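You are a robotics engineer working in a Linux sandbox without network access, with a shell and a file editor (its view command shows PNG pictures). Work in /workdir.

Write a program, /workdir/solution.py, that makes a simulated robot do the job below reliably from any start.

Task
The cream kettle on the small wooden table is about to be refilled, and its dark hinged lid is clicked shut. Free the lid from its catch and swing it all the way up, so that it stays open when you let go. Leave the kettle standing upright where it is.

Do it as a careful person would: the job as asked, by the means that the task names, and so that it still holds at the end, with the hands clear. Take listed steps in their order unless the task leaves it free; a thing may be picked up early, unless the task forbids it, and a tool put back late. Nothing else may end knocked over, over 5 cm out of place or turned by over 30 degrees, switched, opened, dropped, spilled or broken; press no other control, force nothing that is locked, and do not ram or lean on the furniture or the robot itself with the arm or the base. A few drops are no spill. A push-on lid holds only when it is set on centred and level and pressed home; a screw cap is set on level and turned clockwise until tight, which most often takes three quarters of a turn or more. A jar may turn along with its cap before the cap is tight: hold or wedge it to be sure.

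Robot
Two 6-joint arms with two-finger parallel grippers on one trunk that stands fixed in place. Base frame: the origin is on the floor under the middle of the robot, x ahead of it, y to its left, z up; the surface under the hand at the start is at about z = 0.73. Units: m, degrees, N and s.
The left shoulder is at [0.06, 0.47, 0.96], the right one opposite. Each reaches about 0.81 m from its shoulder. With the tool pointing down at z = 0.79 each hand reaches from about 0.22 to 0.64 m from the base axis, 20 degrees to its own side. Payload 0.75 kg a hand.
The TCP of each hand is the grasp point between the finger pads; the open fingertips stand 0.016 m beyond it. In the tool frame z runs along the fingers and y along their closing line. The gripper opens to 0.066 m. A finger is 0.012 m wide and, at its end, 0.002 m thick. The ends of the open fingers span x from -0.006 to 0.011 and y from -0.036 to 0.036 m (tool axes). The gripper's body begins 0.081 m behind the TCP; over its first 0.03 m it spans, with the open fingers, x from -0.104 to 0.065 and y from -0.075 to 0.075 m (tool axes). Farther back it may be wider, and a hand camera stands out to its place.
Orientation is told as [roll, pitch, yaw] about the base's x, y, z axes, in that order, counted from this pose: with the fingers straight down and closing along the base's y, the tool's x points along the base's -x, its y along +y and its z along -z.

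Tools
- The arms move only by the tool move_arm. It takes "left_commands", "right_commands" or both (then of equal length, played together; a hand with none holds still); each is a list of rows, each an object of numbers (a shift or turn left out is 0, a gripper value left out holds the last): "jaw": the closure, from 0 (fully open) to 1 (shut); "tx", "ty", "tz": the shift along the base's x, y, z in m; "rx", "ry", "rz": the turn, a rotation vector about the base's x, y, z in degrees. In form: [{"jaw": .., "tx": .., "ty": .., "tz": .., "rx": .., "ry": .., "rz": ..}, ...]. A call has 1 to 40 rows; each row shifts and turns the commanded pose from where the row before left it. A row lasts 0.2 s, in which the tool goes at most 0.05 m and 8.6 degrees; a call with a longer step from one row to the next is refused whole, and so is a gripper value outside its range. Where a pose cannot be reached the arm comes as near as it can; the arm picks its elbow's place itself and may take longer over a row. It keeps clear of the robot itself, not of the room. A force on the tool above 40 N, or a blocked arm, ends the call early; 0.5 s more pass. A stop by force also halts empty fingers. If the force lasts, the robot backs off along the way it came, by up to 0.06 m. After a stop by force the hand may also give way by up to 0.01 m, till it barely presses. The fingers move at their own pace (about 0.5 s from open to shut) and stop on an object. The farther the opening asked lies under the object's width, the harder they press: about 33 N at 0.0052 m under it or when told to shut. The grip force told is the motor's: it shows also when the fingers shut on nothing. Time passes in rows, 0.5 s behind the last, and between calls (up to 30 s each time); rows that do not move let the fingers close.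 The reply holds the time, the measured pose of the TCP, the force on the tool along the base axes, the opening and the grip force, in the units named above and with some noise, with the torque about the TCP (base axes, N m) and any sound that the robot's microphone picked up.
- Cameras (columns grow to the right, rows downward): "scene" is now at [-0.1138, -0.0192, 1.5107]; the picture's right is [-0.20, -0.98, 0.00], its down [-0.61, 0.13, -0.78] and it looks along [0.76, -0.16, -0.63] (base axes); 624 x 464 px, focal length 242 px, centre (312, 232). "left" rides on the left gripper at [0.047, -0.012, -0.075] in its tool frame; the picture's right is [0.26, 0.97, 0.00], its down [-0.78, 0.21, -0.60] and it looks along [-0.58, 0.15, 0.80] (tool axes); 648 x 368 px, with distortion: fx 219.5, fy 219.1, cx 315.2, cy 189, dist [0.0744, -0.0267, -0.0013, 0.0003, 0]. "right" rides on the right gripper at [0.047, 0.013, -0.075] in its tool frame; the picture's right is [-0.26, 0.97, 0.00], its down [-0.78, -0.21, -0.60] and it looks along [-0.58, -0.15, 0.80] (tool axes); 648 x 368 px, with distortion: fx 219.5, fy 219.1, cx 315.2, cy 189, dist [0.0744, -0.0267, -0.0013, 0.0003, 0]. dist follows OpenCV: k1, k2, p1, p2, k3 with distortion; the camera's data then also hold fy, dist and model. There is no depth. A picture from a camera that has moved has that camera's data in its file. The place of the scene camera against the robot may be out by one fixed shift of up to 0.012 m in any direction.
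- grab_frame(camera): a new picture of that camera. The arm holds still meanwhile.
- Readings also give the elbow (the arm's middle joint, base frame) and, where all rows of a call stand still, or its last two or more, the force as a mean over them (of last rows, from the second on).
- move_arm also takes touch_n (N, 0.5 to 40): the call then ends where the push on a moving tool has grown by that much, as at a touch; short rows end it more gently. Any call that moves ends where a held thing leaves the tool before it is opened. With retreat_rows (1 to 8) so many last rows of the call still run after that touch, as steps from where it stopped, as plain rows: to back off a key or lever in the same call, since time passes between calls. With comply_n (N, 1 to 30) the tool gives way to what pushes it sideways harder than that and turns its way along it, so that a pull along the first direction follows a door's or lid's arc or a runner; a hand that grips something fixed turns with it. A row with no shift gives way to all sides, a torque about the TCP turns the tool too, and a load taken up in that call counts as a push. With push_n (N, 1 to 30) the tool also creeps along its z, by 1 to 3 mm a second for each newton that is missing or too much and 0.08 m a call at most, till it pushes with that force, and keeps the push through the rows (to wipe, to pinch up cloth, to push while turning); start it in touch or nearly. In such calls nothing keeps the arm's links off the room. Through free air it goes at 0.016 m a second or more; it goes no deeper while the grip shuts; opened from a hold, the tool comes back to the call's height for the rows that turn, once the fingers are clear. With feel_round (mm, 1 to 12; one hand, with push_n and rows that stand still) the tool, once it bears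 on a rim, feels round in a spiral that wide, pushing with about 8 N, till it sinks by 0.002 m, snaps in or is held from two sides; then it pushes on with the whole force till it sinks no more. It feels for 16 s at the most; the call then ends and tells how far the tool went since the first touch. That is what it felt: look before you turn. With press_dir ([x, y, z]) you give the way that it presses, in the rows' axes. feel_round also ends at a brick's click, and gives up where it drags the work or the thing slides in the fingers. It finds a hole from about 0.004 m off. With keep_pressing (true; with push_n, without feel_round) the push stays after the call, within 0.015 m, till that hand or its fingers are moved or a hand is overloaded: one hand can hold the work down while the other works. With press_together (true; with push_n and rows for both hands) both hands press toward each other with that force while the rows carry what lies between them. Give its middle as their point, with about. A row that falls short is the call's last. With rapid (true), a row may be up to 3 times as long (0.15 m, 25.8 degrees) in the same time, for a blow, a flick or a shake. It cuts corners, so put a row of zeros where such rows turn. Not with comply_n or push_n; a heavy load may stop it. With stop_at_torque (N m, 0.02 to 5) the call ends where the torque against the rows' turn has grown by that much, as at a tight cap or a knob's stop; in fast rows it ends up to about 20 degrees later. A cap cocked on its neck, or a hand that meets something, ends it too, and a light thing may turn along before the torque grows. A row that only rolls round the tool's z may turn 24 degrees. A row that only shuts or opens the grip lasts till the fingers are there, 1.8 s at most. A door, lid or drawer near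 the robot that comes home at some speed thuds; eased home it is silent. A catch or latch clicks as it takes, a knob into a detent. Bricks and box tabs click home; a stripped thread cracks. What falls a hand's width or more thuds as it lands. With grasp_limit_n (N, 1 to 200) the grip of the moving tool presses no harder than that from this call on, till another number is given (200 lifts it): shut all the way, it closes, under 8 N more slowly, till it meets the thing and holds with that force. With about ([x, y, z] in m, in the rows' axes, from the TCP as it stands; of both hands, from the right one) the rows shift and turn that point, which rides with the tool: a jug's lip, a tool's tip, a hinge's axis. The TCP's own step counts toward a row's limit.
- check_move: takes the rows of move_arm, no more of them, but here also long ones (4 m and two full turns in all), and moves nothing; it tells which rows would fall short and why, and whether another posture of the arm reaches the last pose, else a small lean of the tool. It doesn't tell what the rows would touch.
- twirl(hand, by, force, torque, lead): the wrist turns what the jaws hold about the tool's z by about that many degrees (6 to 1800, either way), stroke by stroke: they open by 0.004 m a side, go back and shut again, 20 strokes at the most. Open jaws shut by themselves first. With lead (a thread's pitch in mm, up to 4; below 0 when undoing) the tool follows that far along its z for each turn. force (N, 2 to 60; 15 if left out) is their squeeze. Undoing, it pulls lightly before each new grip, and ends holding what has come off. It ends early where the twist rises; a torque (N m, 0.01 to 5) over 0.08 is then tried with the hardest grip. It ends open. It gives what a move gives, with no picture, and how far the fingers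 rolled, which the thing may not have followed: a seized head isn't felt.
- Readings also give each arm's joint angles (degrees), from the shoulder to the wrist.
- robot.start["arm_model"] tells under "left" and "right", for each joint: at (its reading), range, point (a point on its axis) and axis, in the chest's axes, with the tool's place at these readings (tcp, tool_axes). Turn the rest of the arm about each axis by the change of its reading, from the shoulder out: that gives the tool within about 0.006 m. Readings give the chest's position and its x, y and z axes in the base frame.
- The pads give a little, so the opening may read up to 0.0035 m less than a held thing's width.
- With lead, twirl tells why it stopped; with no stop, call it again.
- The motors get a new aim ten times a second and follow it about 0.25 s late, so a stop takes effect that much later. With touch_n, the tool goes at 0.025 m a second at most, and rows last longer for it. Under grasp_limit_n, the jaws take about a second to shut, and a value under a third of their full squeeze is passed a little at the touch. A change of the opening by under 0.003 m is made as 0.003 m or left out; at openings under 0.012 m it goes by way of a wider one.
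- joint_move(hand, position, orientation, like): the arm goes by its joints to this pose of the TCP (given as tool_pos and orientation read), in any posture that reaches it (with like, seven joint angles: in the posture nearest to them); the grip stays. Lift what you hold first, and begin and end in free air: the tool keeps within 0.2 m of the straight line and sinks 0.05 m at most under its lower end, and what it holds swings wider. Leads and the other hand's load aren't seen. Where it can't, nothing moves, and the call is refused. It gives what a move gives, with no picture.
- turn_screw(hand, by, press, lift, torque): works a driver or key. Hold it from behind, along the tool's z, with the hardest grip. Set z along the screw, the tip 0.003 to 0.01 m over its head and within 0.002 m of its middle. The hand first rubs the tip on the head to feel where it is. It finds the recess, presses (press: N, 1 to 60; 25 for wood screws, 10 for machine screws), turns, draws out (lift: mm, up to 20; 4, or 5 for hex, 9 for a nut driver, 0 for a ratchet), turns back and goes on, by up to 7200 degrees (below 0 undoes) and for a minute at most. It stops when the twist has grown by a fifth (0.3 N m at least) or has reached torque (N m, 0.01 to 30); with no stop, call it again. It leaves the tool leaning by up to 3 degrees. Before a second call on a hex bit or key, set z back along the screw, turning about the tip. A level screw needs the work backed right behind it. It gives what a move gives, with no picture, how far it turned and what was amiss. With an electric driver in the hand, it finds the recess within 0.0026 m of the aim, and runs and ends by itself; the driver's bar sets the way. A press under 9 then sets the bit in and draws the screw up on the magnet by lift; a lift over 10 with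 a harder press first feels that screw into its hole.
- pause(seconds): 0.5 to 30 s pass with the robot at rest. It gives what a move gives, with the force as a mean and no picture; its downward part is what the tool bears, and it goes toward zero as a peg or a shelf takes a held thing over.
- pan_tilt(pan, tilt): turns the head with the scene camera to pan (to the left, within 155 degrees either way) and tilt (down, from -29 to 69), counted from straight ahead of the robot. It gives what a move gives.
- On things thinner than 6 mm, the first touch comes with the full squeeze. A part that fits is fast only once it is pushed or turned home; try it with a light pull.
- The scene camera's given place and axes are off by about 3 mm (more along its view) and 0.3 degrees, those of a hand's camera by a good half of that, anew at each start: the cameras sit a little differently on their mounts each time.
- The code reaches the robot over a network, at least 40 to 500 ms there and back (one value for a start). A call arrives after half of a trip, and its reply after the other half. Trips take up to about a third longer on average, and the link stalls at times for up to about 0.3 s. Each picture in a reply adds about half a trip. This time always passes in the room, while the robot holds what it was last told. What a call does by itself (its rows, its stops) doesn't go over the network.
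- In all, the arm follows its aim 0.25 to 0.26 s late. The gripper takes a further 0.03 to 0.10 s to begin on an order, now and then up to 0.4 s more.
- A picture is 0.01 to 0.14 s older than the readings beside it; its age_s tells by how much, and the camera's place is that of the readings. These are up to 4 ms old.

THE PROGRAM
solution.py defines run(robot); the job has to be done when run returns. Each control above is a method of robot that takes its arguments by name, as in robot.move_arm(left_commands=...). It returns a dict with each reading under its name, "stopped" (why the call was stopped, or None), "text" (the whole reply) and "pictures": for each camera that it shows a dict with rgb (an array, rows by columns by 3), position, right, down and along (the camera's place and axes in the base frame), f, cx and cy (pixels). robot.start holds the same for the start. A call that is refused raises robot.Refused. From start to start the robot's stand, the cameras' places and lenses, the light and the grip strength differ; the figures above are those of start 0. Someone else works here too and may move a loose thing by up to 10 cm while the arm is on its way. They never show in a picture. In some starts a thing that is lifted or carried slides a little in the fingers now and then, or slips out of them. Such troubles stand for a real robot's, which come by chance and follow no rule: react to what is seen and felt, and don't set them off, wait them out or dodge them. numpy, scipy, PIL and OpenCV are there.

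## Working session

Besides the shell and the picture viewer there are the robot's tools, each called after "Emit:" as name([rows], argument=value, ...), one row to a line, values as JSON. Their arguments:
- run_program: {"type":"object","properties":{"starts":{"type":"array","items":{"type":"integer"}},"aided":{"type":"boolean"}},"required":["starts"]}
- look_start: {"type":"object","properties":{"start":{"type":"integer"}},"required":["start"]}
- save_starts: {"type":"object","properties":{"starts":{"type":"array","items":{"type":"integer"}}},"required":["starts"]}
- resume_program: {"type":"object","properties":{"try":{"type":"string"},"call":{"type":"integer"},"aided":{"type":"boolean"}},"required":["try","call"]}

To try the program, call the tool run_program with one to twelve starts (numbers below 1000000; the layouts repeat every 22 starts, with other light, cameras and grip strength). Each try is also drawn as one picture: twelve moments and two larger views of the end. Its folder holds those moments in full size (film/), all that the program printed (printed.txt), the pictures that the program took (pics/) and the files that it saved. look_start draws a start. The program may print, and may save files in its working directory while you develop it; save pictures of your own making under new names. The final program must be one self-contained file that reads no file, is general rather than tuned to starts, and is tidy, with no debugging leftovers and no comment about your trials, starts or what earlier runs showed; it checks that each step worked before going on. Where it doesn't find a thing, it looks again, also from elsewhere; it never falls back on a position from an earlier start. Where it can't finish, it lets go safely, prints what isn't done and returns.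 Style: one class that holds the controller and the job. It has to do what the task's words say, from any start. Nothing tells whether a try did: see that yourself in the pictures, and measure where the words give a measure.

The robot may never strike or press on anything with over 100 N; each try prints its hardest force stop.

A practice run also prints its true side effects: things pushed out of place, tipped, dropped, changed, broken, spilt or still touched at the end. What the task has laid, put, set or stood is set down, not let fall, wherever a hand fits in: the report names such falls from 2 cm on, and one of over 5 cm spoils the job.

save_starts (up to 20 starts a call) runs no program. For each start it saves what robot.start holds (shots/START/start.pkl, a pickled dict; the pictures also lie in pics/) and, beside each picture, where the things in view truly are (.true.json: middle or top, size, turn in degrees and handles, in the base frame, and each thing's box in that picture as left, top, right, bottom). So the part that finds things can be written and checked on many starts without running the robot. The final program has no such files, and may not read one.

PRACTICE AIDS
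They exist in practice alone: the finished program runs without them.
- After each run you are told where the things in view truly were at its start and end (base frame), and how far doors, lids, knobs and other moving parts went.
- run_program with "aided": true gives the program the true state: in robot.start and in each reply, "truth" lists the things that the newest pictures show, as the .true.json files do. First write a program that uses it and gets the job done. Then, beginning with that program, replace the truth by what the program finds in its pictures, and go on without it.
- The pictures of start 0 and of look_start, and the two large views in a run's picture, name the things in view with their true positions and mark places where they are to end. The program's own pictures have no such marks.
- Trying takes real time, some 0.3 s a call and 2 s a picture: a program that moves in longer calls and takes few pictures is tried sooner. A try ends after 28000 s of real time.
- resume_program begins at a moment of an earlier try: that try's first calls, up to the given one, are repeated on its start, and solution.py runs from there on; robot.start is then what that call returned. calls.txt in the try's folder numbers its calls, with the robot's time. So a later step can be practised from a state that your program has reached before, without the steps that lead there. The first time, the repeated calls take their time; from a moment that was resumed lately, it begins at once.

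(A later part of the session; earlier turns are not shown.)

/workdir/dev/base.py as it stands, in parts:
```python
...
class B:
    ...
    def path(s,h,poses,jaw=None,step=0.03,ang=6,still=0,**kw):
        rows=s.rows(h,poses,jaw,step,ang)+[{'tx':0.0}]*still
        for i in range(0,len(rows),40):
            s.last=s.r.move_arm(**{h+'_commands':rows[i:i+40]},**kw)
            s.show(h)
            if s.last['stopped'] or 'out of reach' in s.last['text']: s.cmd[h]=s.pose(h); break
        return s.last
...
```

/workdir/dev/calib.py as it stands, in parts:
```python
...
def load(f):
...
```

View /workdir/dev/v2.png

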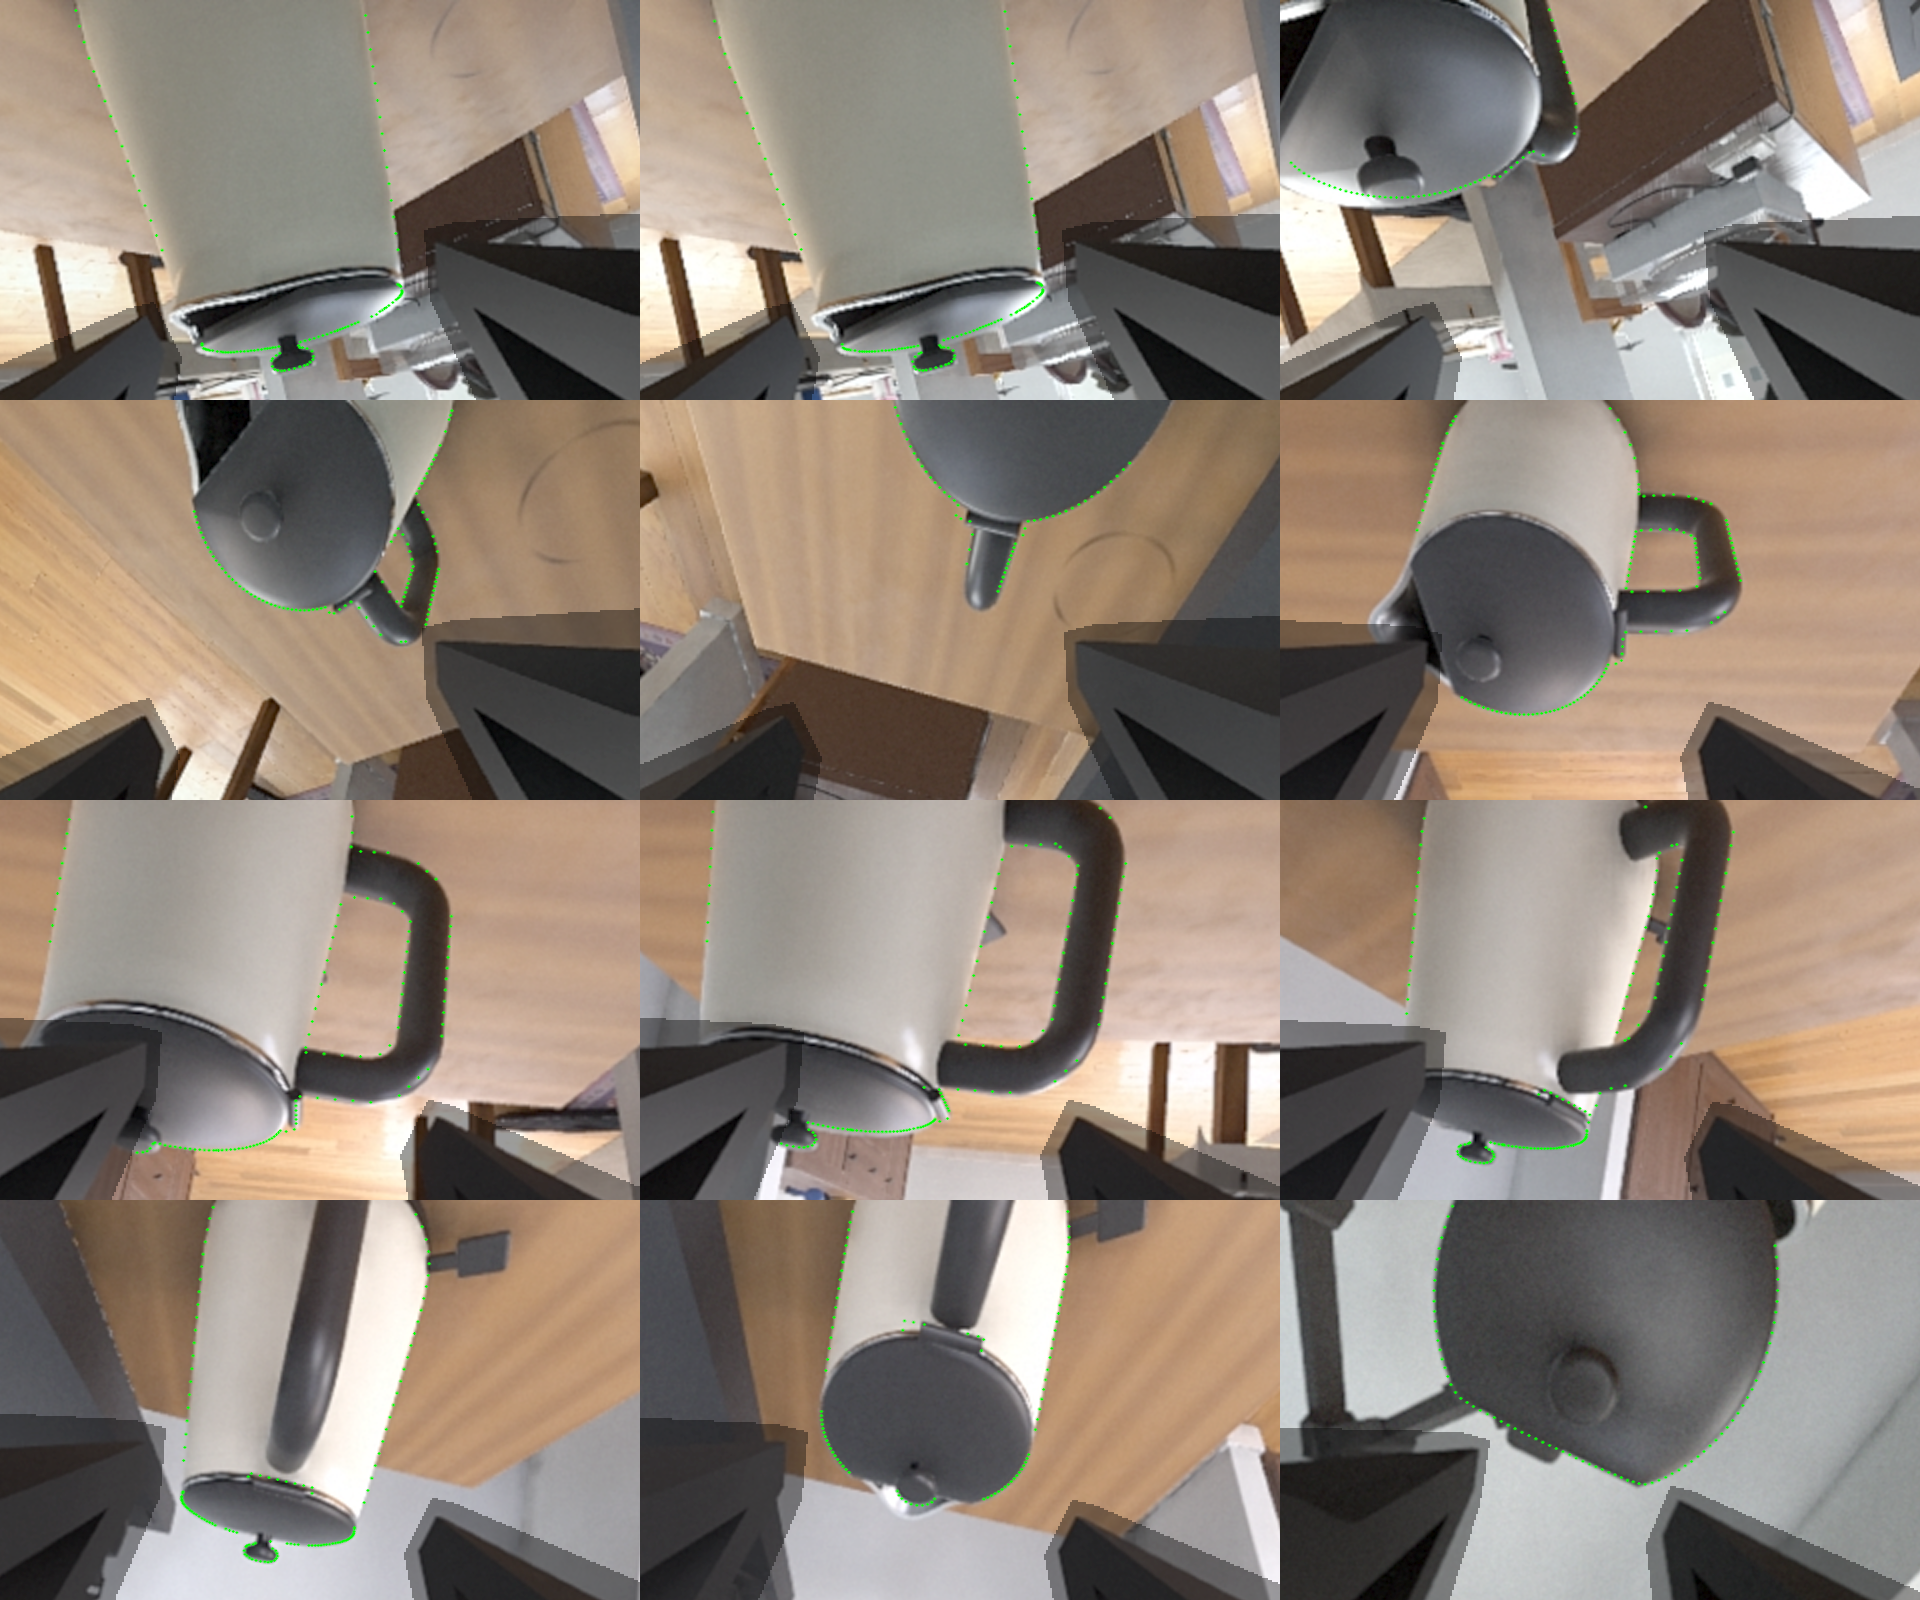

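View /workdir/dev/v.png

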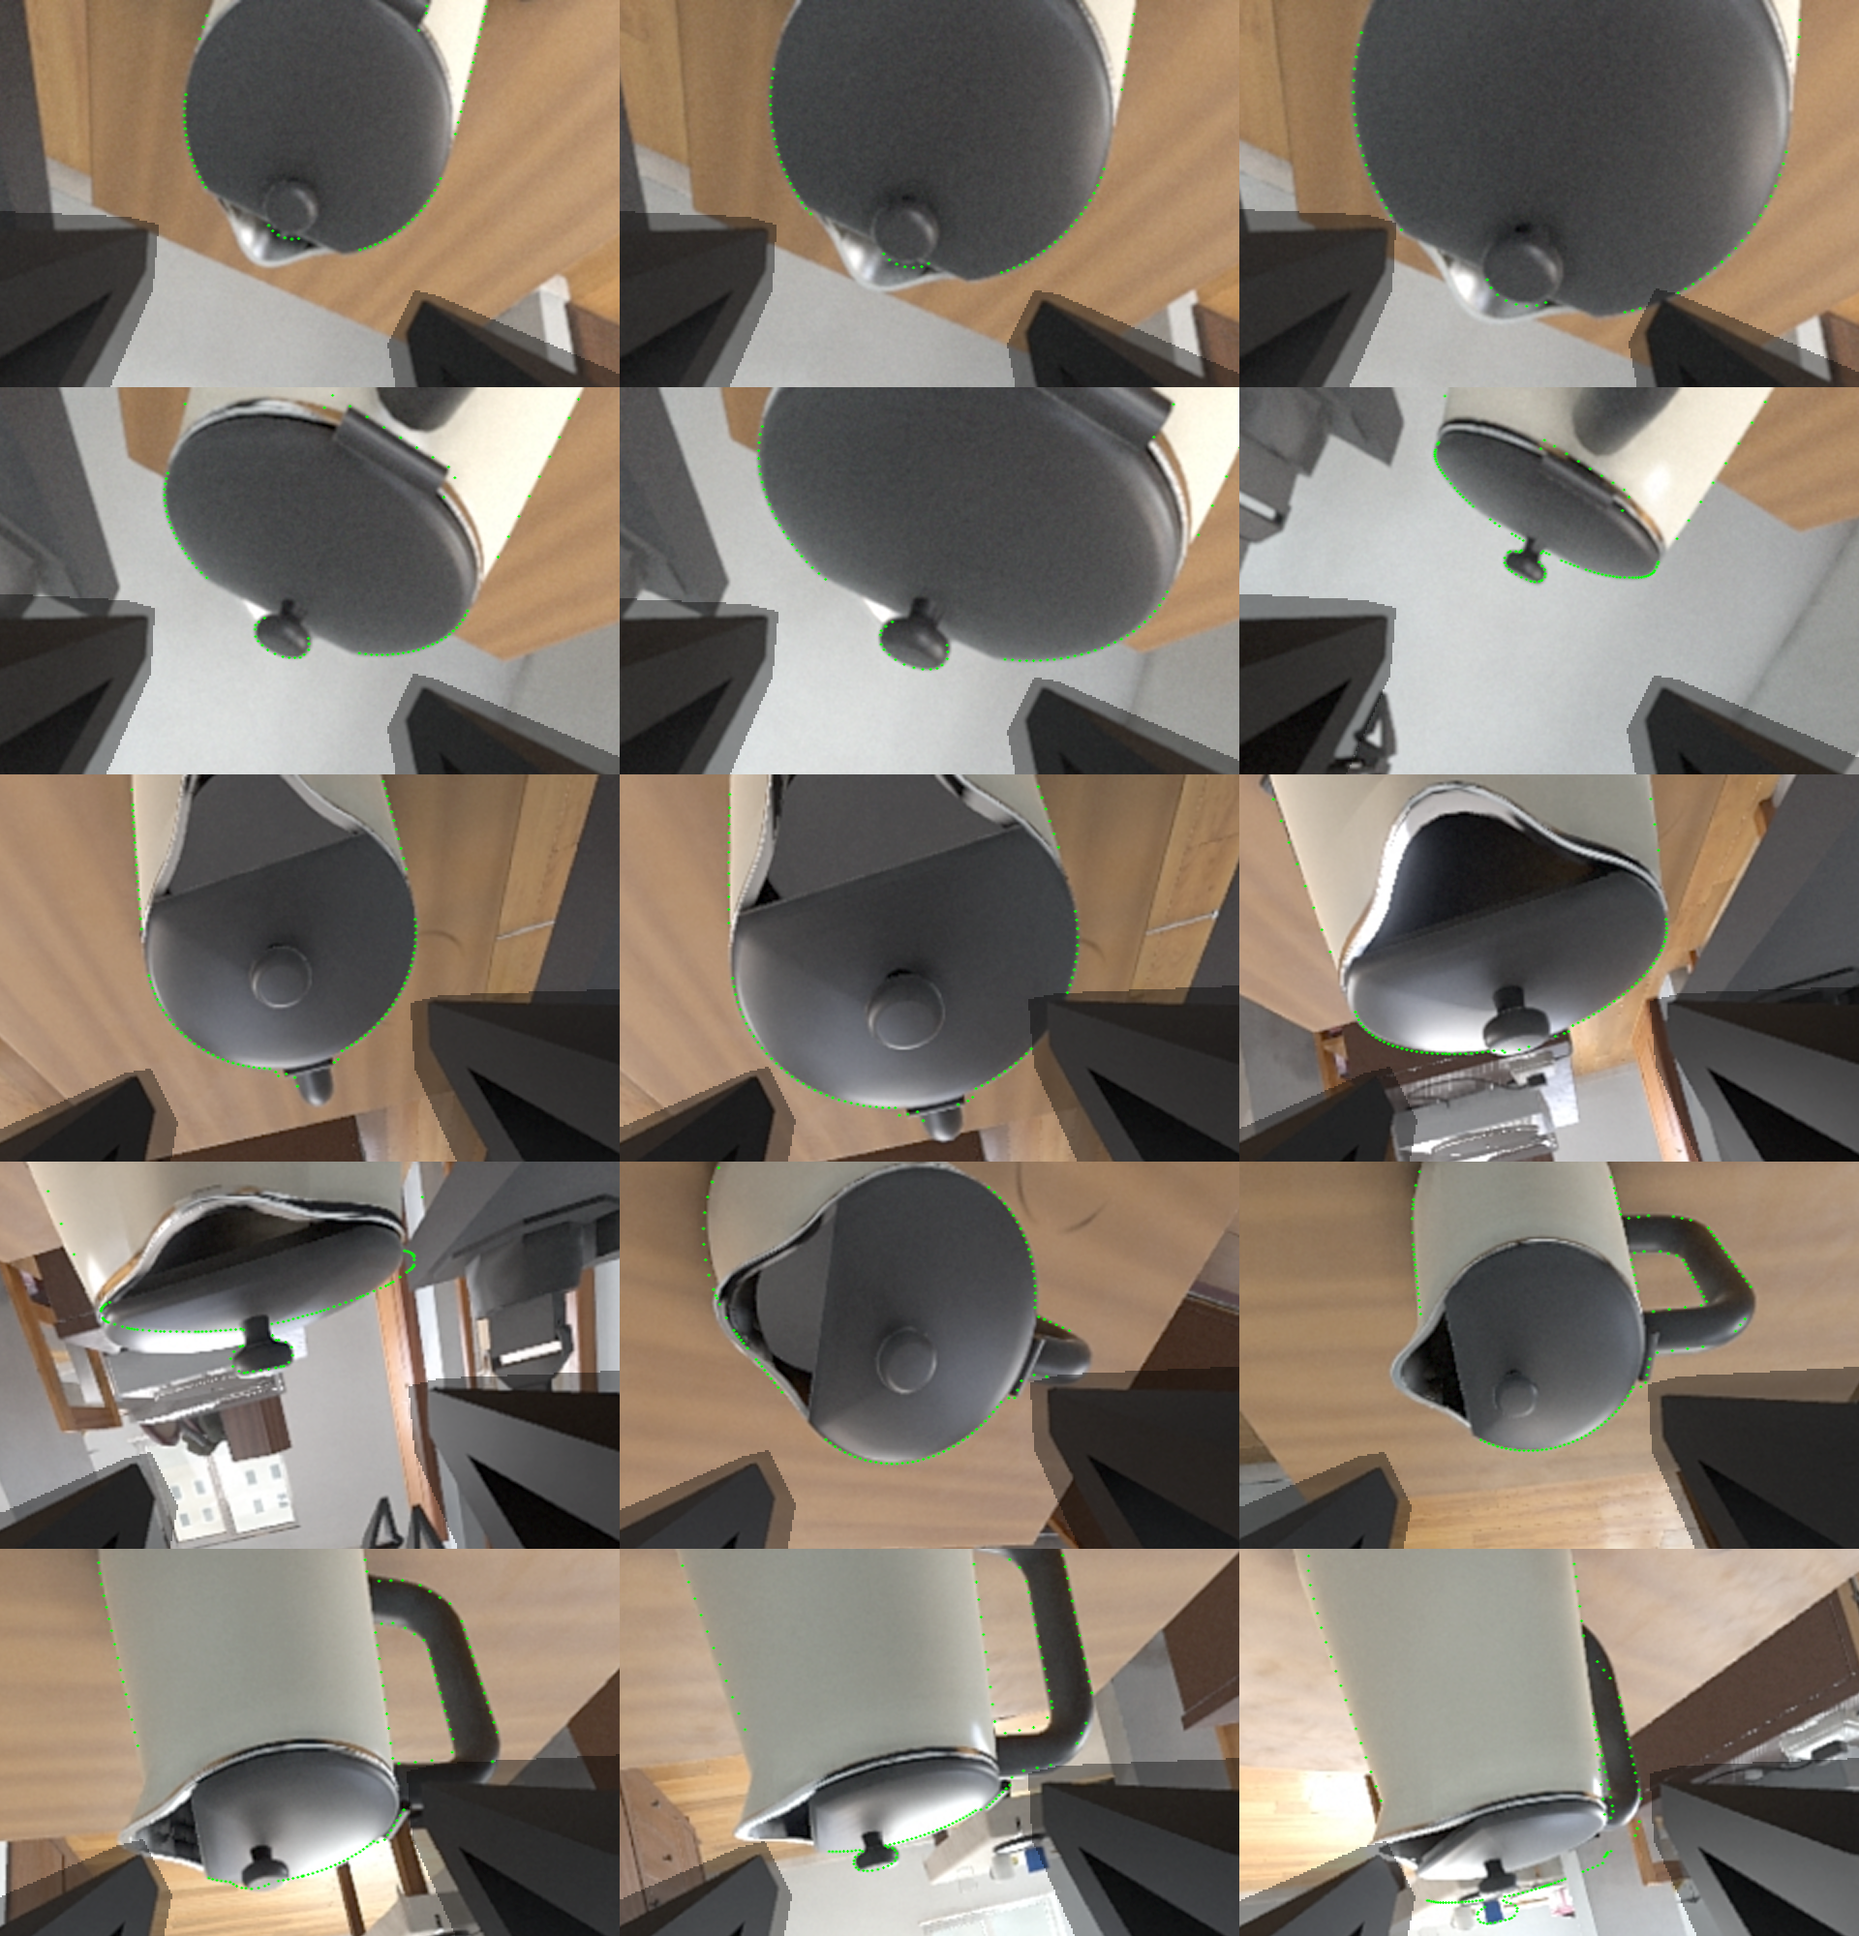

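View /workdir/dev/m_scene.png

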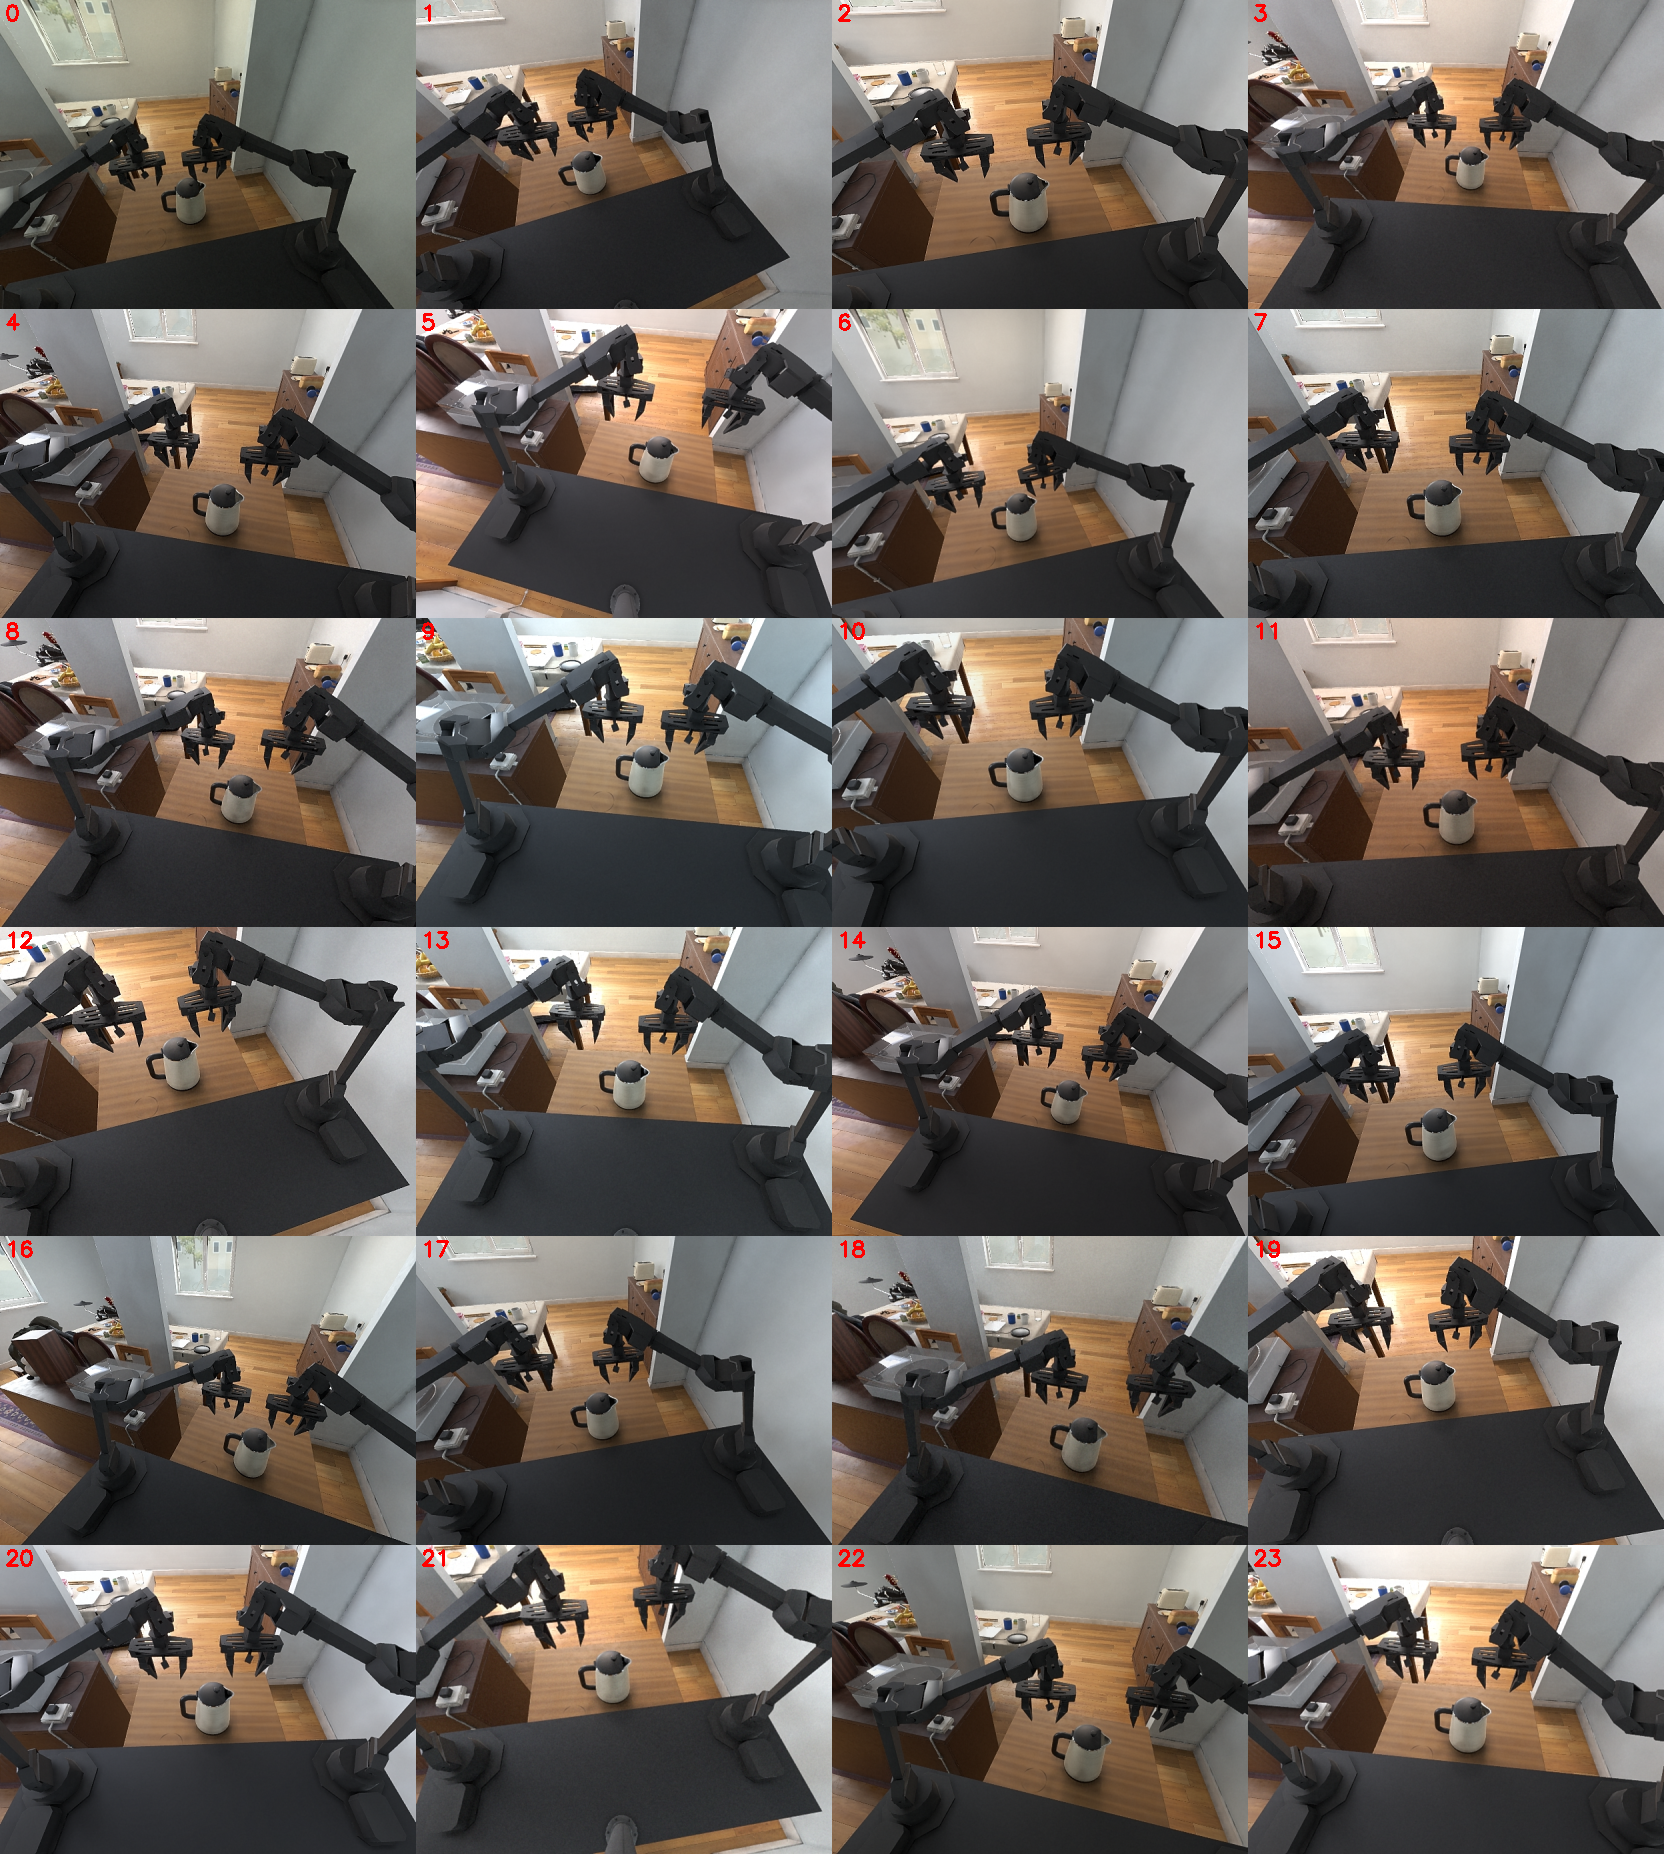

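```bash
cd /workdir; cut -c1-210 runs/007_start0/printed.txt | head -90; ls runs/007_start0 runs/008_start0
```

```text
right t 3.8 pos [ 0.387  -0.1544  1.0651] err [-2.     -3.3649  2.6277] rerr [0.1 1.4 0.3] F [-10.3, -5.2, -4.1] T [0.07, -0.34, -0.2] w 0.066 0.0 q [33.0, 7.1, 0.0, 85.4, 26.9, 73.2, -61.6] stop None
right t 6.2 pos [ 0.3881 -0.1124  0.9895] err [-0.9    -1.3649  7.0277] rerr [0.1 0.4 1.2] F [1.5, 1.9, 5.6] T [-0.34, -0.17, -0.28] w 0.066 0.1 q [27.1, 14.4, 0.0, 112.1, 87.9, 57.9, -120.9] stop None
left t 10.8 pos [0.3843 0.0408 1.0364] err [-4.7     3.9472 -0.4528] rerr [ 0.3  1.6 -0.7] F [-14.8, 11.4, -5.3] T [-0.02, -0.36, 0.22] w 0.066 0.1 q [41.2, 16.7, 0.0, 83.3, 41.2, 56.0, -65.3] stop None
left t 12.4 pos [ 0.3865 -0.0132  0.9789] err [-2.5     6.5157 -1.3843] rerr [ 0.5  1.7 -0.9] F [-12.5, 14.9, -0.6] T [0.3, 0.14, -0.29] w 0.066 0.1 q [45.9, 26.9, 0.0, 78.4, 42.2, 49.3, -65.3] stop None
right t 14.2 pos [ 0.3874 -0.0949  0.9657] err [-1.6    -3.8649  3.2277] rerr [0.  0.9 1. ] F [-4.9, -4.3, 3.0] T [0.12, 0.12, 0.36] w 0.033 0.1 q [29.5, 18.3, 0.0, 111.6, 91.5, 55.9, -124.3] stop None
right t 16.2 pos [ 0.3881 -0.0941  0.9632] err [-0.9    -3.0649  6.7277] rerr [0.2 0.4 0.9] F [0.3, -1.1, 5.8] T [0.06, 0.08, 0.35] w 0.033 0.1 q [29.5, 18.7, 0.0, 111.6, 92.2, 55.9, -125.5] stop None
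     TRUTH lid -0.0 [[0.389, -0.048, 0.952]] kettle [0.389, -0.004, 0.828] 90.0 0 []
right t 17.8 pos [ 0.3889 -0.0935  0.9575] err [-0.1    -2.4649  7.0277] rerr [0.2 0.3 0.9] F [1.3, 0.9, 5.4] T [0.02, 0.02, 0.22] w 0.033 0.1 q [29.6, 19.5, 0.0, 111.6, 92.8, 55.9, -126.7] stop None
     TRUTH lid -0.0 [[0.389, -0.048, 0.952]] kettle [0.389, -0.004, 0.828] 90.0 0 []
right t 19.4 pos [ 0.3896 -0.0931  0.9516] err [ 0.6    -2.0649  7.1277] rerr [0.3 0.3 0.9] F [3.7, 0.2, 6.3] T [-0.02, 0.02, 0.25] w 0.033 0.0 q [29.6, 20.4, 0.0, 111.8, 93.6, 55.9, -127.9] stop None
     TRUTH lid -0.0 [[0.389, -0.048, 0.952]] kettle [0.389, -0.004, 0.828] 90.0 0 []
right t 21.0 pos [ 0.3898 -0.0927  0.9448] err [ 0.8    -1.6649  6.3277] rerr [0.2 0.3 0.8] F [3.2, 0.9, 6.2] T [-0.03, 0.01, 0.14] w 0.033 0.0 q [29.6, 21.3, 0.0, 111.9, 94.3, 55.8, -129.1] stop None
     TRUTH lid -0.0 [[0.389, -0.048, 0.952]] kettle [0.389, -0.004, 0.828] 90.0 0 []
right t 22.6 pos [ 0.3903 -0.0928  0.9422] err [ 1.3    -1.7649  9.7277] rerr [0.5 0.2 0.6] F [2.7, -0.1, 9.7] T [-0.36, -0.01, -0.19] w 0.033 0.4 q [29.6, 21.6, 0.0, 112.2, 95.2, 55.9, -130.2] stop None
     TRUTH lid -0.0 [[0.389, -0.048, 0.952]] kettle [0.389, -0.004, 0.828] 90.0 0 []
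right t 24.2 pos [ 0.3915 -0.0929  0.9418] err [ 2.5    -1.8649 15.3277] rerr [1.2 0.3 0.3] F [-0.4, -2.1, 13.1] T [-0.44, 0.11, -0.06] w 0.0333 0.8 q [29.5, 22.0, 0.0, 112.3, 96.2, 56.3, -131.0] stop None
     TRUTH lid -0.0 [[0.389, -0.048, 0.952]] kettle [0.389, -0.004, 0.828] 90.0 0 []
right t 25.9 pos [ 0.392  -0.0929  0.9417] err [ 3.     -1.8649 21.2277] rerr [1.8 0.3 0.3] F [-2.8, -7.6, 18.2] T [-0.47, 0.26, -0.02] w 0.0336 1.9 q [29.3, 22.3, 0.0, 112.3, 96.8, 56.8, -131.6] stop None
     TRUTH lid -0.0 [[0.389, -0.048, 0.952]] kettle [0.389, -0.004, 0.828] 90.0 0 []
right t 27.5 pos [ 0.3926 -0.093   0.9416] err [ 3.6    -1.9649 27.1277] rerr [2.3 0.1 0.2] F [-1.9, -8.0, 22.5] T [-0.51, 0.33, 0.01] w 0.0339 3.0 q [29.3, 22.5, 0.0, 112.5, 97.6, 57.2, -132.6] stop None
     TRUTH lid -0.0 [[0.389, -0.048, 0.952]] kettle [0.389, -0.004, 0.828] 90.0 0 []
left t 30.4 pos [ 0.3897 -0.0406  0.9561] err [0.7    5.9858 2.6858] rerr [-0.   1.1 -0.7] F [-11.8, 16.9, 2.9] T [0.26, 0.07, -0.18] w 0.066 0.1 q [47.9, 32.2, 0.0, 74.2, 42.5, 46.5, -65.0] stop None
     TRUTH lid -0.0 [[0.389, -0.048, 0.952]] kettle [0.389, -0.003, 0.828] 90.0 0 []
left t 32.6 pos [ 0.3886 -0.0427  0.9556] err [-0.4     3.8858  2.1858] rerr [-0.1  0.9 -0.8] F [-8.8, 11.6, 3.6] T [-0.25, -0.24, 0.23] w 0.0225 33.1 q [48.1, 32.4, 0.0, 74.1, 42.4, 46.3, -64.9] stop None
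     TRUTH lid -0.0 [[0.389, -0.048, 0.952]] kettle [0.389, -0.003, 0.828] 90.0 0 []
left t 34.6 pos [ 0.3885 -0.0426  0.9558] err [-0.5     3.3858 -3.6142] rerr [ 0.4  1.1 -0.8] F [-12.6, 14.1, -2.9] T [-0.31, -0.31, 0.18] w 0.0225 32.8 q [48.2, 32.4, 0.0, 73.7, 41.7, 46.6, -64.2] stop None
     TRUTH lid 0.0 [[0.389, -0.048, 0.952]] kettle [0.389, -0.003, 0.828] 90.0 0 []
left t 36.2 pos [ 0.3884 -0.0425  0.956 ] err [-0.6     2.8858 -9.4142] rerr [ 0.6  1.2 -0.7] F [-8.2, 6.7, -6.3] T [-0.27, -0.33, 0.33] w 0.0225 32.8 q [48.2, 32.5, 0.0, 73.4, 41.3, 47.0, -63.6] stop None
     TRUTH lid 0.1 [[0.39, -0.048, 0.952]] kettle [0.39, -0.003, 0.828] 90.0 0 []
left t 37.9 pos [ 0.3883 -0.0417  0.9565] err [ -0.7      3.0858 -14.9142] rerr [ 1.   1.5 -0.5] F [-4.0, 3.4, -9.2] T [-0.32, -0.34, 0.36] w 0.0225 33.5 q [48.2, 32.5, 0.0, 73.2, 40.9, 47.4, -62.8] stop None
     TRUTH lid 0.1 [[0.389, -0.047, 0.953]] kettle [0.389, -0.003, 0.828] 90.0 0 []
left t 39.5 pos [ 0.3876 -0.0408  0.9573] err [ -1.4      3.3858 -20.1142] rerr [ 1.6  2.  -0.5] F [-9.6, 7.8, -11.7] T [-0.27, -0.24, 0.34] w 0.0225 33.1 q [48.2, 32.5, 0.0, 72.8, 40.1, 48.3, -61.8] stop None
     TRUTH lid 0.1 [[0.389, -0.046, 0.953]] kettle [0.389, -0.002, 0.828] 90.0 0 []
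left t 41.1 pos [ 0.3896 -0.0399  0.9626] err [  0.6      3.6858 -20.8142] rerr [ 1.6  2.8 -0. ] F [-3.6, 5.5, -7.1] T [-0.25, -0.22, 0.48] w 0.0222 33.3 q [47.9, 32.5, 0.0, 71.6, 39.6, 49.6, -60.3] stop None
     TRUTH lid 4.8 [[0.39, -0.044, 0.958]] kettle [0.39, -0.002, 0.828] 91.0 0 []
left t 43.0 pos [ 0.3896 -0.0397  0.9631] err [  0.6      3.8858 -20.3142] rerr [ 1.7  2.8 -0.1] F [-2.5, 4.8, -5.9] T [-0.32, -0.03, 0.41] w 0.0222 32.5 q [47.9, 32.5, 0.0, 71.6, 39.6, 49.8, -60.2] stop None
     TRUTH lid 5.2 [[0.39, -0.044, 0.959]] kettle [0.39, -0.002, 0.828] 91.0 0 []
runs/007_start0:
calls.txt
film
film.png
pics
printed.txt
snap_00_right.pkl
snap_01_left.pkl
snap_02_right.pkl
snap_03_left.pkl
snap_04_right.pkl
snap_05_left.pkl
snap_06_left.pkl
snap_07_left.pkl
snap_08_right.pkl
snap_09_right.pkl
snap_10_left.pkl
solution.py

runs/008_start0:
calls.txt
film
film.png
pics
printed.txt
snap_00_left.pkl
snap_01_right.pkl
snap_02_left.pkl
snap_03_right.pkl
snap_04_left.pkl
snap_05_right.pkl
snap_06_left.pkl
snap_07_right.pkl
snap_08_left.pkl
snap_09_right.pkl
snap_10_right.pkl
snap_11_scene.pkl
solution.py
```

```bash
cd /workdir; cut -c1-190 runs/008_start0/printed.txt | head -60; cat dev/mont.py
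```

```text
left t 44.6 pos [ 0.3899 -0.0382  0.9624] err [  0.4     -1.2628 -16.4677] rerr [ 0.9  2.4 -0.6] F [18.2, -18.4, -0.4] T [0.01, 0.49, -0.47] w 0.0222 33.3 q [46.8, 31.1, 0.0, 76.7, 49.0, 45.
     TRUTH lid 5.5 [[0.39, -0.044, 0.959]] kettle [0.39, -0.002, 0.828] 91.0 0 []
left t 46.1 pos [ 0.3897 -0.0347  0.9683] err [  0.2     -1.1569 -16.2766] rerr [ 0.7  2.5 -0.5] F [19.7, -21.4, -1.2] T [0.0, 0.38, -0.26] w 0.0222 33.0 q [46.1, 29.9, 0.0, 78.9, 53.1, 44.8
     TRUTH lid 10.7 [[0.39, -0.041, 0.966]] kettle [0.39, -0.002, 0.828] 91.0 0 []
left t 47.5 pos [ 0.3894 -0.0297  0.976 ] err [ -0.1     -0.0521 -13.8937] rerr [ 0.9  2.5 -0.3] F [18.7, -18.5, 0.0] T [0.0, 0.35, -0.39] w 0.0225 33.0 q [45.4, 28.3, 0.0, 81.2, 56.7, 44.2,
     TRUTH lid 17.7 [[0.39, -0.036, 0.974]] kettle [0.39, -0.002, 0.828] 91.0 0 []
left t 49.3 pos [ 0.3892 -0.0218  0.9838] err [ -0.3     -1.3236 -15.3941] rerr [ 0.9  2.5 -0.5] F [18.2, -18.0, -0.4] T [-0.02, 0.45, -0.56] w 0.0225 32.9 q [43.9, 26.5, 0.0, 85.2, 65.3, 43
     TRUTH lid 26.3 [[0.39, -0.028, 0.983]] kettle [0.39, -0.002, 0.828] 91.0 0 []
left t 51.5 pos [ 0.389  -0.0114  0.9917] err [ -0.5     -1.6987 -14.7863] rerr [ 1.1  2.4 -0.6] F [15.8, -16.8, -2.0] T [-0.05, 0.04, 0.02] w 0.0225 33.2 q [42.4, 24.6, 0.0, 89.5, 73.6, 44.
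     TRUTH lid 36.3 [[0.39, -0.018, 0.992]] kettle [0.39, -0.002, 0.828] 91.0 0 []
left t 53.3 pos [ 0.3886 -0.0003  0.997 ] err [ -0.9     -2.6499 -14.5487] rerr [ 1.1  2.5 -0.9] F [14.7, -15.0, -3.6] T [0.04, -0.03, 0.09] w 0.0225 33.1 q [40.6, 23.3, 0.0, 93.4, 82.1, 46.
     TRUTH lid 45.7 [[0.39, -0.007, 0.998]] kettle [0.39, -0.002, 0.828] 91.0 0 []
left t 55.1 pos [0.388  0.0137 1.0013] err [ -1.5     -1.6112 -12.9274] rerr [ 1.   2.3 -1. ] F [13.4, -13.4, -3.8] T [-0.02, 0.01, 0.32] w 0.0225 33.0 q [38.7, 22.0, 0.0, 97.8, 90.0, 49.1, 
     TRUTH lid 56.6 [[0.39, 0.006, 1.004]] kettle [0.39, -0.002, 0.828] 91.0 0 []
left t 57.3 pos [0.3875 0.0275 1.0032] err [ -2.      -1.2887 -11.2411] rerr [ 1.1  2.  -1.4] F [9.0, -9.0, -2.8] T [0.12, -0.01, 0.27] w 0.0228 33.3 q [36.8, 21.5, 0.0, 101.6, 96.5, 53.1, -
     TRUTH lid 66.9 [[0.389, 0.02, 1.006]] kettle [0.39, -0.002, 0.828] 91.0 0 []
left t 59.0 pos [0.3871 0.0367 1.0029] err [ -2.4     -0.2529 -10.4803] rerr [ 0.8  1.7 -1.5] F [8.5, -9.5, -2.1] T [0.19, -0.01, 0.1] w 0.0225 32.4 q [35.5, 21.5, 0.0, 104.0, 100.4, 56.0, -
     TRUTH lid 73.7 [[0.389, 0.03, 1.007]] kettle [0.39, -0.002, 0.828] 91.0 0 []
left t 60.4 pos [0.387  0.0417 1.0023] err [-2.5    -0.6729 -9.8833] rerr [ 1.   1.4 -1.3] F [11.3, -10.0, -2.4] T [0.19, -0.06, -0.08] w 0.0225 32.6 q [34.9, 21.5, 0.0, 105.5, 102.7, 57.5, 
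     TRUTH lid 77.4 [[0.389, 0.035, 1.007]] kettle [0.39, -0.002, 0.828] 91.0 0 []
left t 61.9 pos [0.3867 0.046  1.0017] err [-2.8    -0.4071 -9.3324] rerr [ 1.   1.2 -1.4] F [10.7, -8.9, -1.9] T [0.26, -0.07, -0.13] w 0.0225 33.3 q [34.3, 21.5, 0.0, 106.3, 103.6, 58.7, -
     TRUTH lid 80.6 [[0.389, 0.039, 1.006]] kettle [0.39, -0.002, 0.828] 91.0 0 []
left t 63.6 pos [0.3866 0.0478 1.0013] err [-2.9    -2.6026 -8.3678] rerr [ 0.8  1.2 -1.4] F [10.2, -12.3, -2.6] T [0.26, -0.14, 0.02] w 0.0225 33.6 q [34.1, 21.4, 0.0, 106.6, 103.8, 59.1, -
     TRUTH lid 82.0 [[0.389, 0.041, 1.006]] kettle [0.39, -0.002, 0.828] 91.0 0 []
left t 65.1 pos [0.3861 0.0486 1.0014] err [-3.4    -5.7486 -6.6934] rerr [ 0.5  1.2 -1.3] F [13.2, -19.7, -1.9] T [0.36, -0.18, 0.43] w 0.0225 33.3 q [34.0, 21.4, 0.0, 107.0, 104.3, 59.4, -
     TRUTH lid 82.0 [[0.389, 0.041, 1.006]] kettle [0.39, -0.002, 0.828] 91.0 0 []
left t 66.5 pos [0.3853 0.0502 1.0013] err [-4.2    -8.0341 -5.0134] rerr [ 0.2  1.  -1.5] F [15.3, -22.2, -1.4] T [0.27, -0.23, 0.47] w 0.0225 32.9 q [33.9, 21.4, 0.0, 107.3, 104.4, 59.9, -
     TRUTH lid 82.0 [[0.388, 0.043, 1.006]] kettle [0.389, -0.001, 0.828] 91.0 0 []
left t 68.7 pos [0.3893 0.0573 0.9976] err [-0.2    -0.9341 -8.7134] rerr [ 0.8  1.5 -1.1] F [10.7, -8.7, -4.3] T [0.16, -0.04, 0.37] w 0.0465 0.0 q [32.9, 21.3, 0.0, 107.9, 103.9, 60.0, -12
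     TRUTH lid 81.9 [[0.389, 0.041, 1.006]] kettle [0.39, -0.002, 0.828] 91.0 0 []
left t 71.1 pos [0.3911 0.1149 1.0247] err [  1.6     -2.7355 -10.0675] rerr [ 0.7  1.9 -1.1] F [12.8, -8.5, -5.8] T [0.08, -0.07, 0.38] w 0.0465 0.0 q [25.2, 14.3, 0.0, 112.8, 97.4, 65.7, -
     TRUTH lid 81.9 [[0.389, 0.041, 1.006]] kettle [0.39, -0.002, 0.828] 91.0 0 []
right t 73.6 pos [ 0.3869 -0.0947  0.9485] err [ -6.7  -2.7 -43.3] rerr [-3.8  2.7  1.1] F [-0.9, -2.5, -9.9] T [0.32, 0.11, 0.19] w 0.033 0.1 q [29.5, 20.3, 0.0, 111.7, 91.7, 55.9, -124.4] 
     TRUTH lid 81.8 [[0.392, 0.039, 1.006]] kettle [0.391, -0.004, 0.828] 89.0 0 []
right t 75.7 pos [ 0.3899 -0.1703  0.9867] err [ -3.7   1.7 -35.1] rerr [-3.2  1.7  1. ] F [13.8, 6.7, -6.1] T [-0.14, -0.15, -0.41] w 0.033 0.1 q [18.5, 11.4, 0.0, 116.9, 83.4, 64.5, -121.8
     TRUTH lid 81.8 [[0.392, 0.039, 1.006]] kettle [0.391, -0.004, 0.828] 89.0 0 []
     TRUTH lid 81.8 [[0.392, 0.039, 1.006]] kettle [0.391, -0.004, 0.828] 89.0 0 []
import sys,glob,cv2,numpy as np
def mont(fs,out,cols=3,gamma=0.7,scale=1.0):
    T=[]
    for f in fs:
        im=cv2.imread(f) if isinstance(f,str) else f
        im=(255*(im/255.)**gamma).astype(np.uint8)
        if scale!=1: im=cv2.resize(im,None,fx=scale,fy=scale,interpolation=cv2.INTER_CUBIC if scale>1 else cv2.INTER_AREA)
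        if isinstance(f,str): cv2.putText(im,f.split('/')[-1][:-4],(5,18),0,0.6,(0,0,255),2)
        T.append(im)
    h=max(t.shape[0] for t in T);w=max(t.shape[1] for t in T)
    T=[np.pad(t,((0,h-t.shape[0]),(0,w-t.shape[1]),(0,0))) for t in T]
    while len(T)%cols:T.append(T[0]*0)
    cv2.imwrite(out,np.vstack([np.hstack(T[i:i+cols]) for i in range(0,len(T),cols)]))
if __name__=='__main__':
    mont(sys.argv[3:],sys.argv[1],int(sys.argv[2]))
```

```bash
cd /workdir; cat > /tmp/a.py <<'E'
import sys;sys.path.insert(0,'/workdir/dev')
from calib import *
from base import rpy
S,X=pickle.load(open('/workdir/dev/S.pkl','rb'))
fs=sorted(glob.glob('/workdir/runs/003_start0/snap*')+glob.glob('/workdir/runs/006_start1/snap*'))+['/workdir/runs/008_start0/snap_08_left.pkl']
V=[v for v in map(load,fs) if v]
print({k:round(float(x),4) for k,x in S.items()})
for v,x in zip(V,X):
    d=pickle.load(open(v['f'],'rb'));c=v['c']
    print(v['f'][14:-4],d[c+'_tool_pos'],d[c+'_orientation'],(x[:3]*1000).round(1),np.degrees(x[3:]).round(1))
E
python3 /tmp/a.py; python3 dev/mont.py dev/v.png 3 $(ls runs/007_start0/pics/*left.png runs/007_start0/pics/*right.png runs/008_start0/pics/*.png | head -30); ls runs/007_start0/pics runs/008_start0/pics | grep png
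```

```text
{'r0': 0.07, 'z0': 0.006, 'r1': 0.078, 'z1': 0.0193, 'r2': 0.0772, 'r3': 0.073, 'r4': 0.0668, 'r5': 0.0599, 'lr': 0.058, 'lz0': 0.1998, 'lz1': 0.2043, 'lz2': 0.2086, 'lz3': 0.2105, 'cut': -0.04, 'kr': 0.0121, 'kz': 0.222, 'kh': 0.0045, 'ku': -0.0165, 'sr': 0.0051, 'hr': 0.011, 'hv': 0.0107, 'hz1': 0.179, 'hu1': 0.1043, 'hu2': 0.1211, 'hz2': 0.1591, 'hu3': 0.1262, 'hz3': 0.0655, 'hu4': 0.1067, 'hz4': 0.0438, 'bw': 0.0176, 'br': 0.0042}
003_start0/snap_01_left [0.3866, 0.0036, 1.0591] [-1.9, -24.7, -89.6] [ -2.3 -12.5  -0.6] [-0.6  4.1  3.7]
003_start0/snap_02_left [0.3884, -0.0162, 1.0193] [-1.6, -25.2, -89.6] [-3.2 -7.9 -2.3] [ 0.9  4.  -1.2]
003_start0/snap_03_left [0.3883, -0.0312, 0.9873] [-1.7, -25.3, -89.6] [-1.7 -5.4 -3. ] [2.3 4.7 2.4]
003_start0/snap_04_left [0.3869, 0.0289, 0.9998] [-4.1, -48.5, -87.9] [-1.1 -5.  -2.7] [1.  7.8 4.1]
003_start0/snap_05_left [0.3847, -0.0041, 0.9848] [-1.8, -49.4, -89.4] [-2.5 -4.6 -3.5] [1.6 7.9 2.3]
003_start0/snap_06_left [0.3887, 0.1124, 0.9996] [-6.3, -69.0, -85.0] [ 3.1 -3.7 -5. ] [-0.3  8.6  3.8]
003_start0/snap_07_right [0.3894, -0.0848, 1.0483] [1.8, -19.5, 89.4] [-0.5 -9.2  2.1] [-0.8 -0.8  0.7]
003_start0/snap_08_right [0.3907, -0.0683, 1.0054] [1.3, -20.0, 89.8] [ -0.2 -10.2   1.9] [-1.5 -0.6  0.3]
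003_start0/snap_09_right [0.3884, -0.1091, 0.9931] [3.9, -49.1, 88.1] [ 2.  -7.   2.3] [-0.9  0.8 -1.8]
003_start0/snap_10_right [0.3869, -0.1433, 0.9926] [0.4, -70.0, 90.7] [ 8.4 -8.3 11.9] [ 5.3 -5.6 -1.5]
003_start0/snap_11_right [0.388, -0.0867, 1.0484] [18.4, -9.7, 28.2] [-5.7 -5.9  4.6] [ 0.1  1.6 -1.2]
006_start1/snap_00_right [0.2695, -0.0016, 1.0822] [-0.6, -14.3, 15.1] [-1.5 -4.6 -2. ] [ 1.2 -1.8 -4.9]
006_start1/snap_01_right [0.2295, -0.014, 0.9999] [-1.4, -34.0, 21.0] [-2.6 -9.9 -6.1] [ 2.3 -0.7 -2.4]
006_start1/snap_02_right [0.2078, -0.0238, 0.9813] [-2.3, -49.3, 22.6] [ 7.3 -7.2 -6.1] [ 4.9 -0.7 -1.7]
006_start1/snap_03_right [0.2172, -0.0846, 0.9753] [0.1, -49.1, 45.8] [15.4 -7.4 10.7] [ 1.6  0.7 -1.9]
006_start1/snap_04_right [0.2515, -0.1121, 0.9683] [0.6, -48.4, 58.6] [4.5 4.3 3.5] [4.  0.3 1.2]
006_start1/snap_05_right [0.2541, -0.1149, 0.9656] [1.1, -49.5, 59.3] [4.7 2.8 2.9] [3.7 0.6 0.8]
006_start1/snap_06_right [0.2548, -0.0382, 1.0403] [5.9, -54.4, 55.2] [  4.    9.4 -10.5] [1.3 2.  1. ]
006_start1/snap_07_right [0.2565, 0.0139, 1.1347] [-19.4, -11.3, 70.7] [-1.3 -2.4 -1.1] [ 2.1 -1.7 -5.1]
006_start1/snap_08_right [0.3248, 0.035, 1.1138] [-18.9, -11.4, 120.4] [ 2.9 -5.4 -0.4] [ 0.2 -1.3 -4.3]
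006_start1/snap_09_left [0.2669, 0.0612, 1.0874] [-0.3, -14.6, -15.3] [ 1.  -2.8  2.3] [ 0.9 -0.4 -1.9]
006_start1/snap_10_left [0.2278, 0.0783, 0.9999] [1.3, -34.7, -11.1] [-1.1 -9.2  4.3] [ 1.4 -0.6 -2.9]
006_start1/snap_11_left [0.219, 0.0995, 0.9833] [1.3, -44.4, -21.4] [ 4.9 -2.8  6.3] [ 1.7 -2.9  0.1]
006_start1/snap_12_left [0.2372, 0.1782, 0.9885] [-0.5, -44.1, -50.3] [-0.9 -4.7  2.9] [ 0.9 -1.7 -1.4]
006_start1/snap_13_left [0.3346, 0.2192, 0.9914] [-1.8, -45.1, -89.3] [-1.8 -1.2  0. ] [-0.6 -1.5 -1.4]
006_start1/snap_14_left [0.3388, 0.1224, 1.0686] [-1.7, -25.1, -89.5] [-7.  -3.   1.4] [-0.6 -0.7 -5.4]
008_start0/snap_08_left [0.3911, 0.1149, 1.0247] [-12.2, -81.0, -79.0] [-3.1 -4.6  5. ] [-3.2  8.1 -0.6]
000_left.png
000_right.png
000_scene.png
004_right.png
008_left.png
010_right.png
011_left.png
022_right.png
023_left.png
026_left.png
028_left.png
029_right.png
036_right.png
037_left.png
046_left.png
047_right.png
052_left.png
053_right.png
059_left.png
060_right.png
065_left.png
066_right.png
070_left.png
071_right.png
074_right.png
075_scene.png
```

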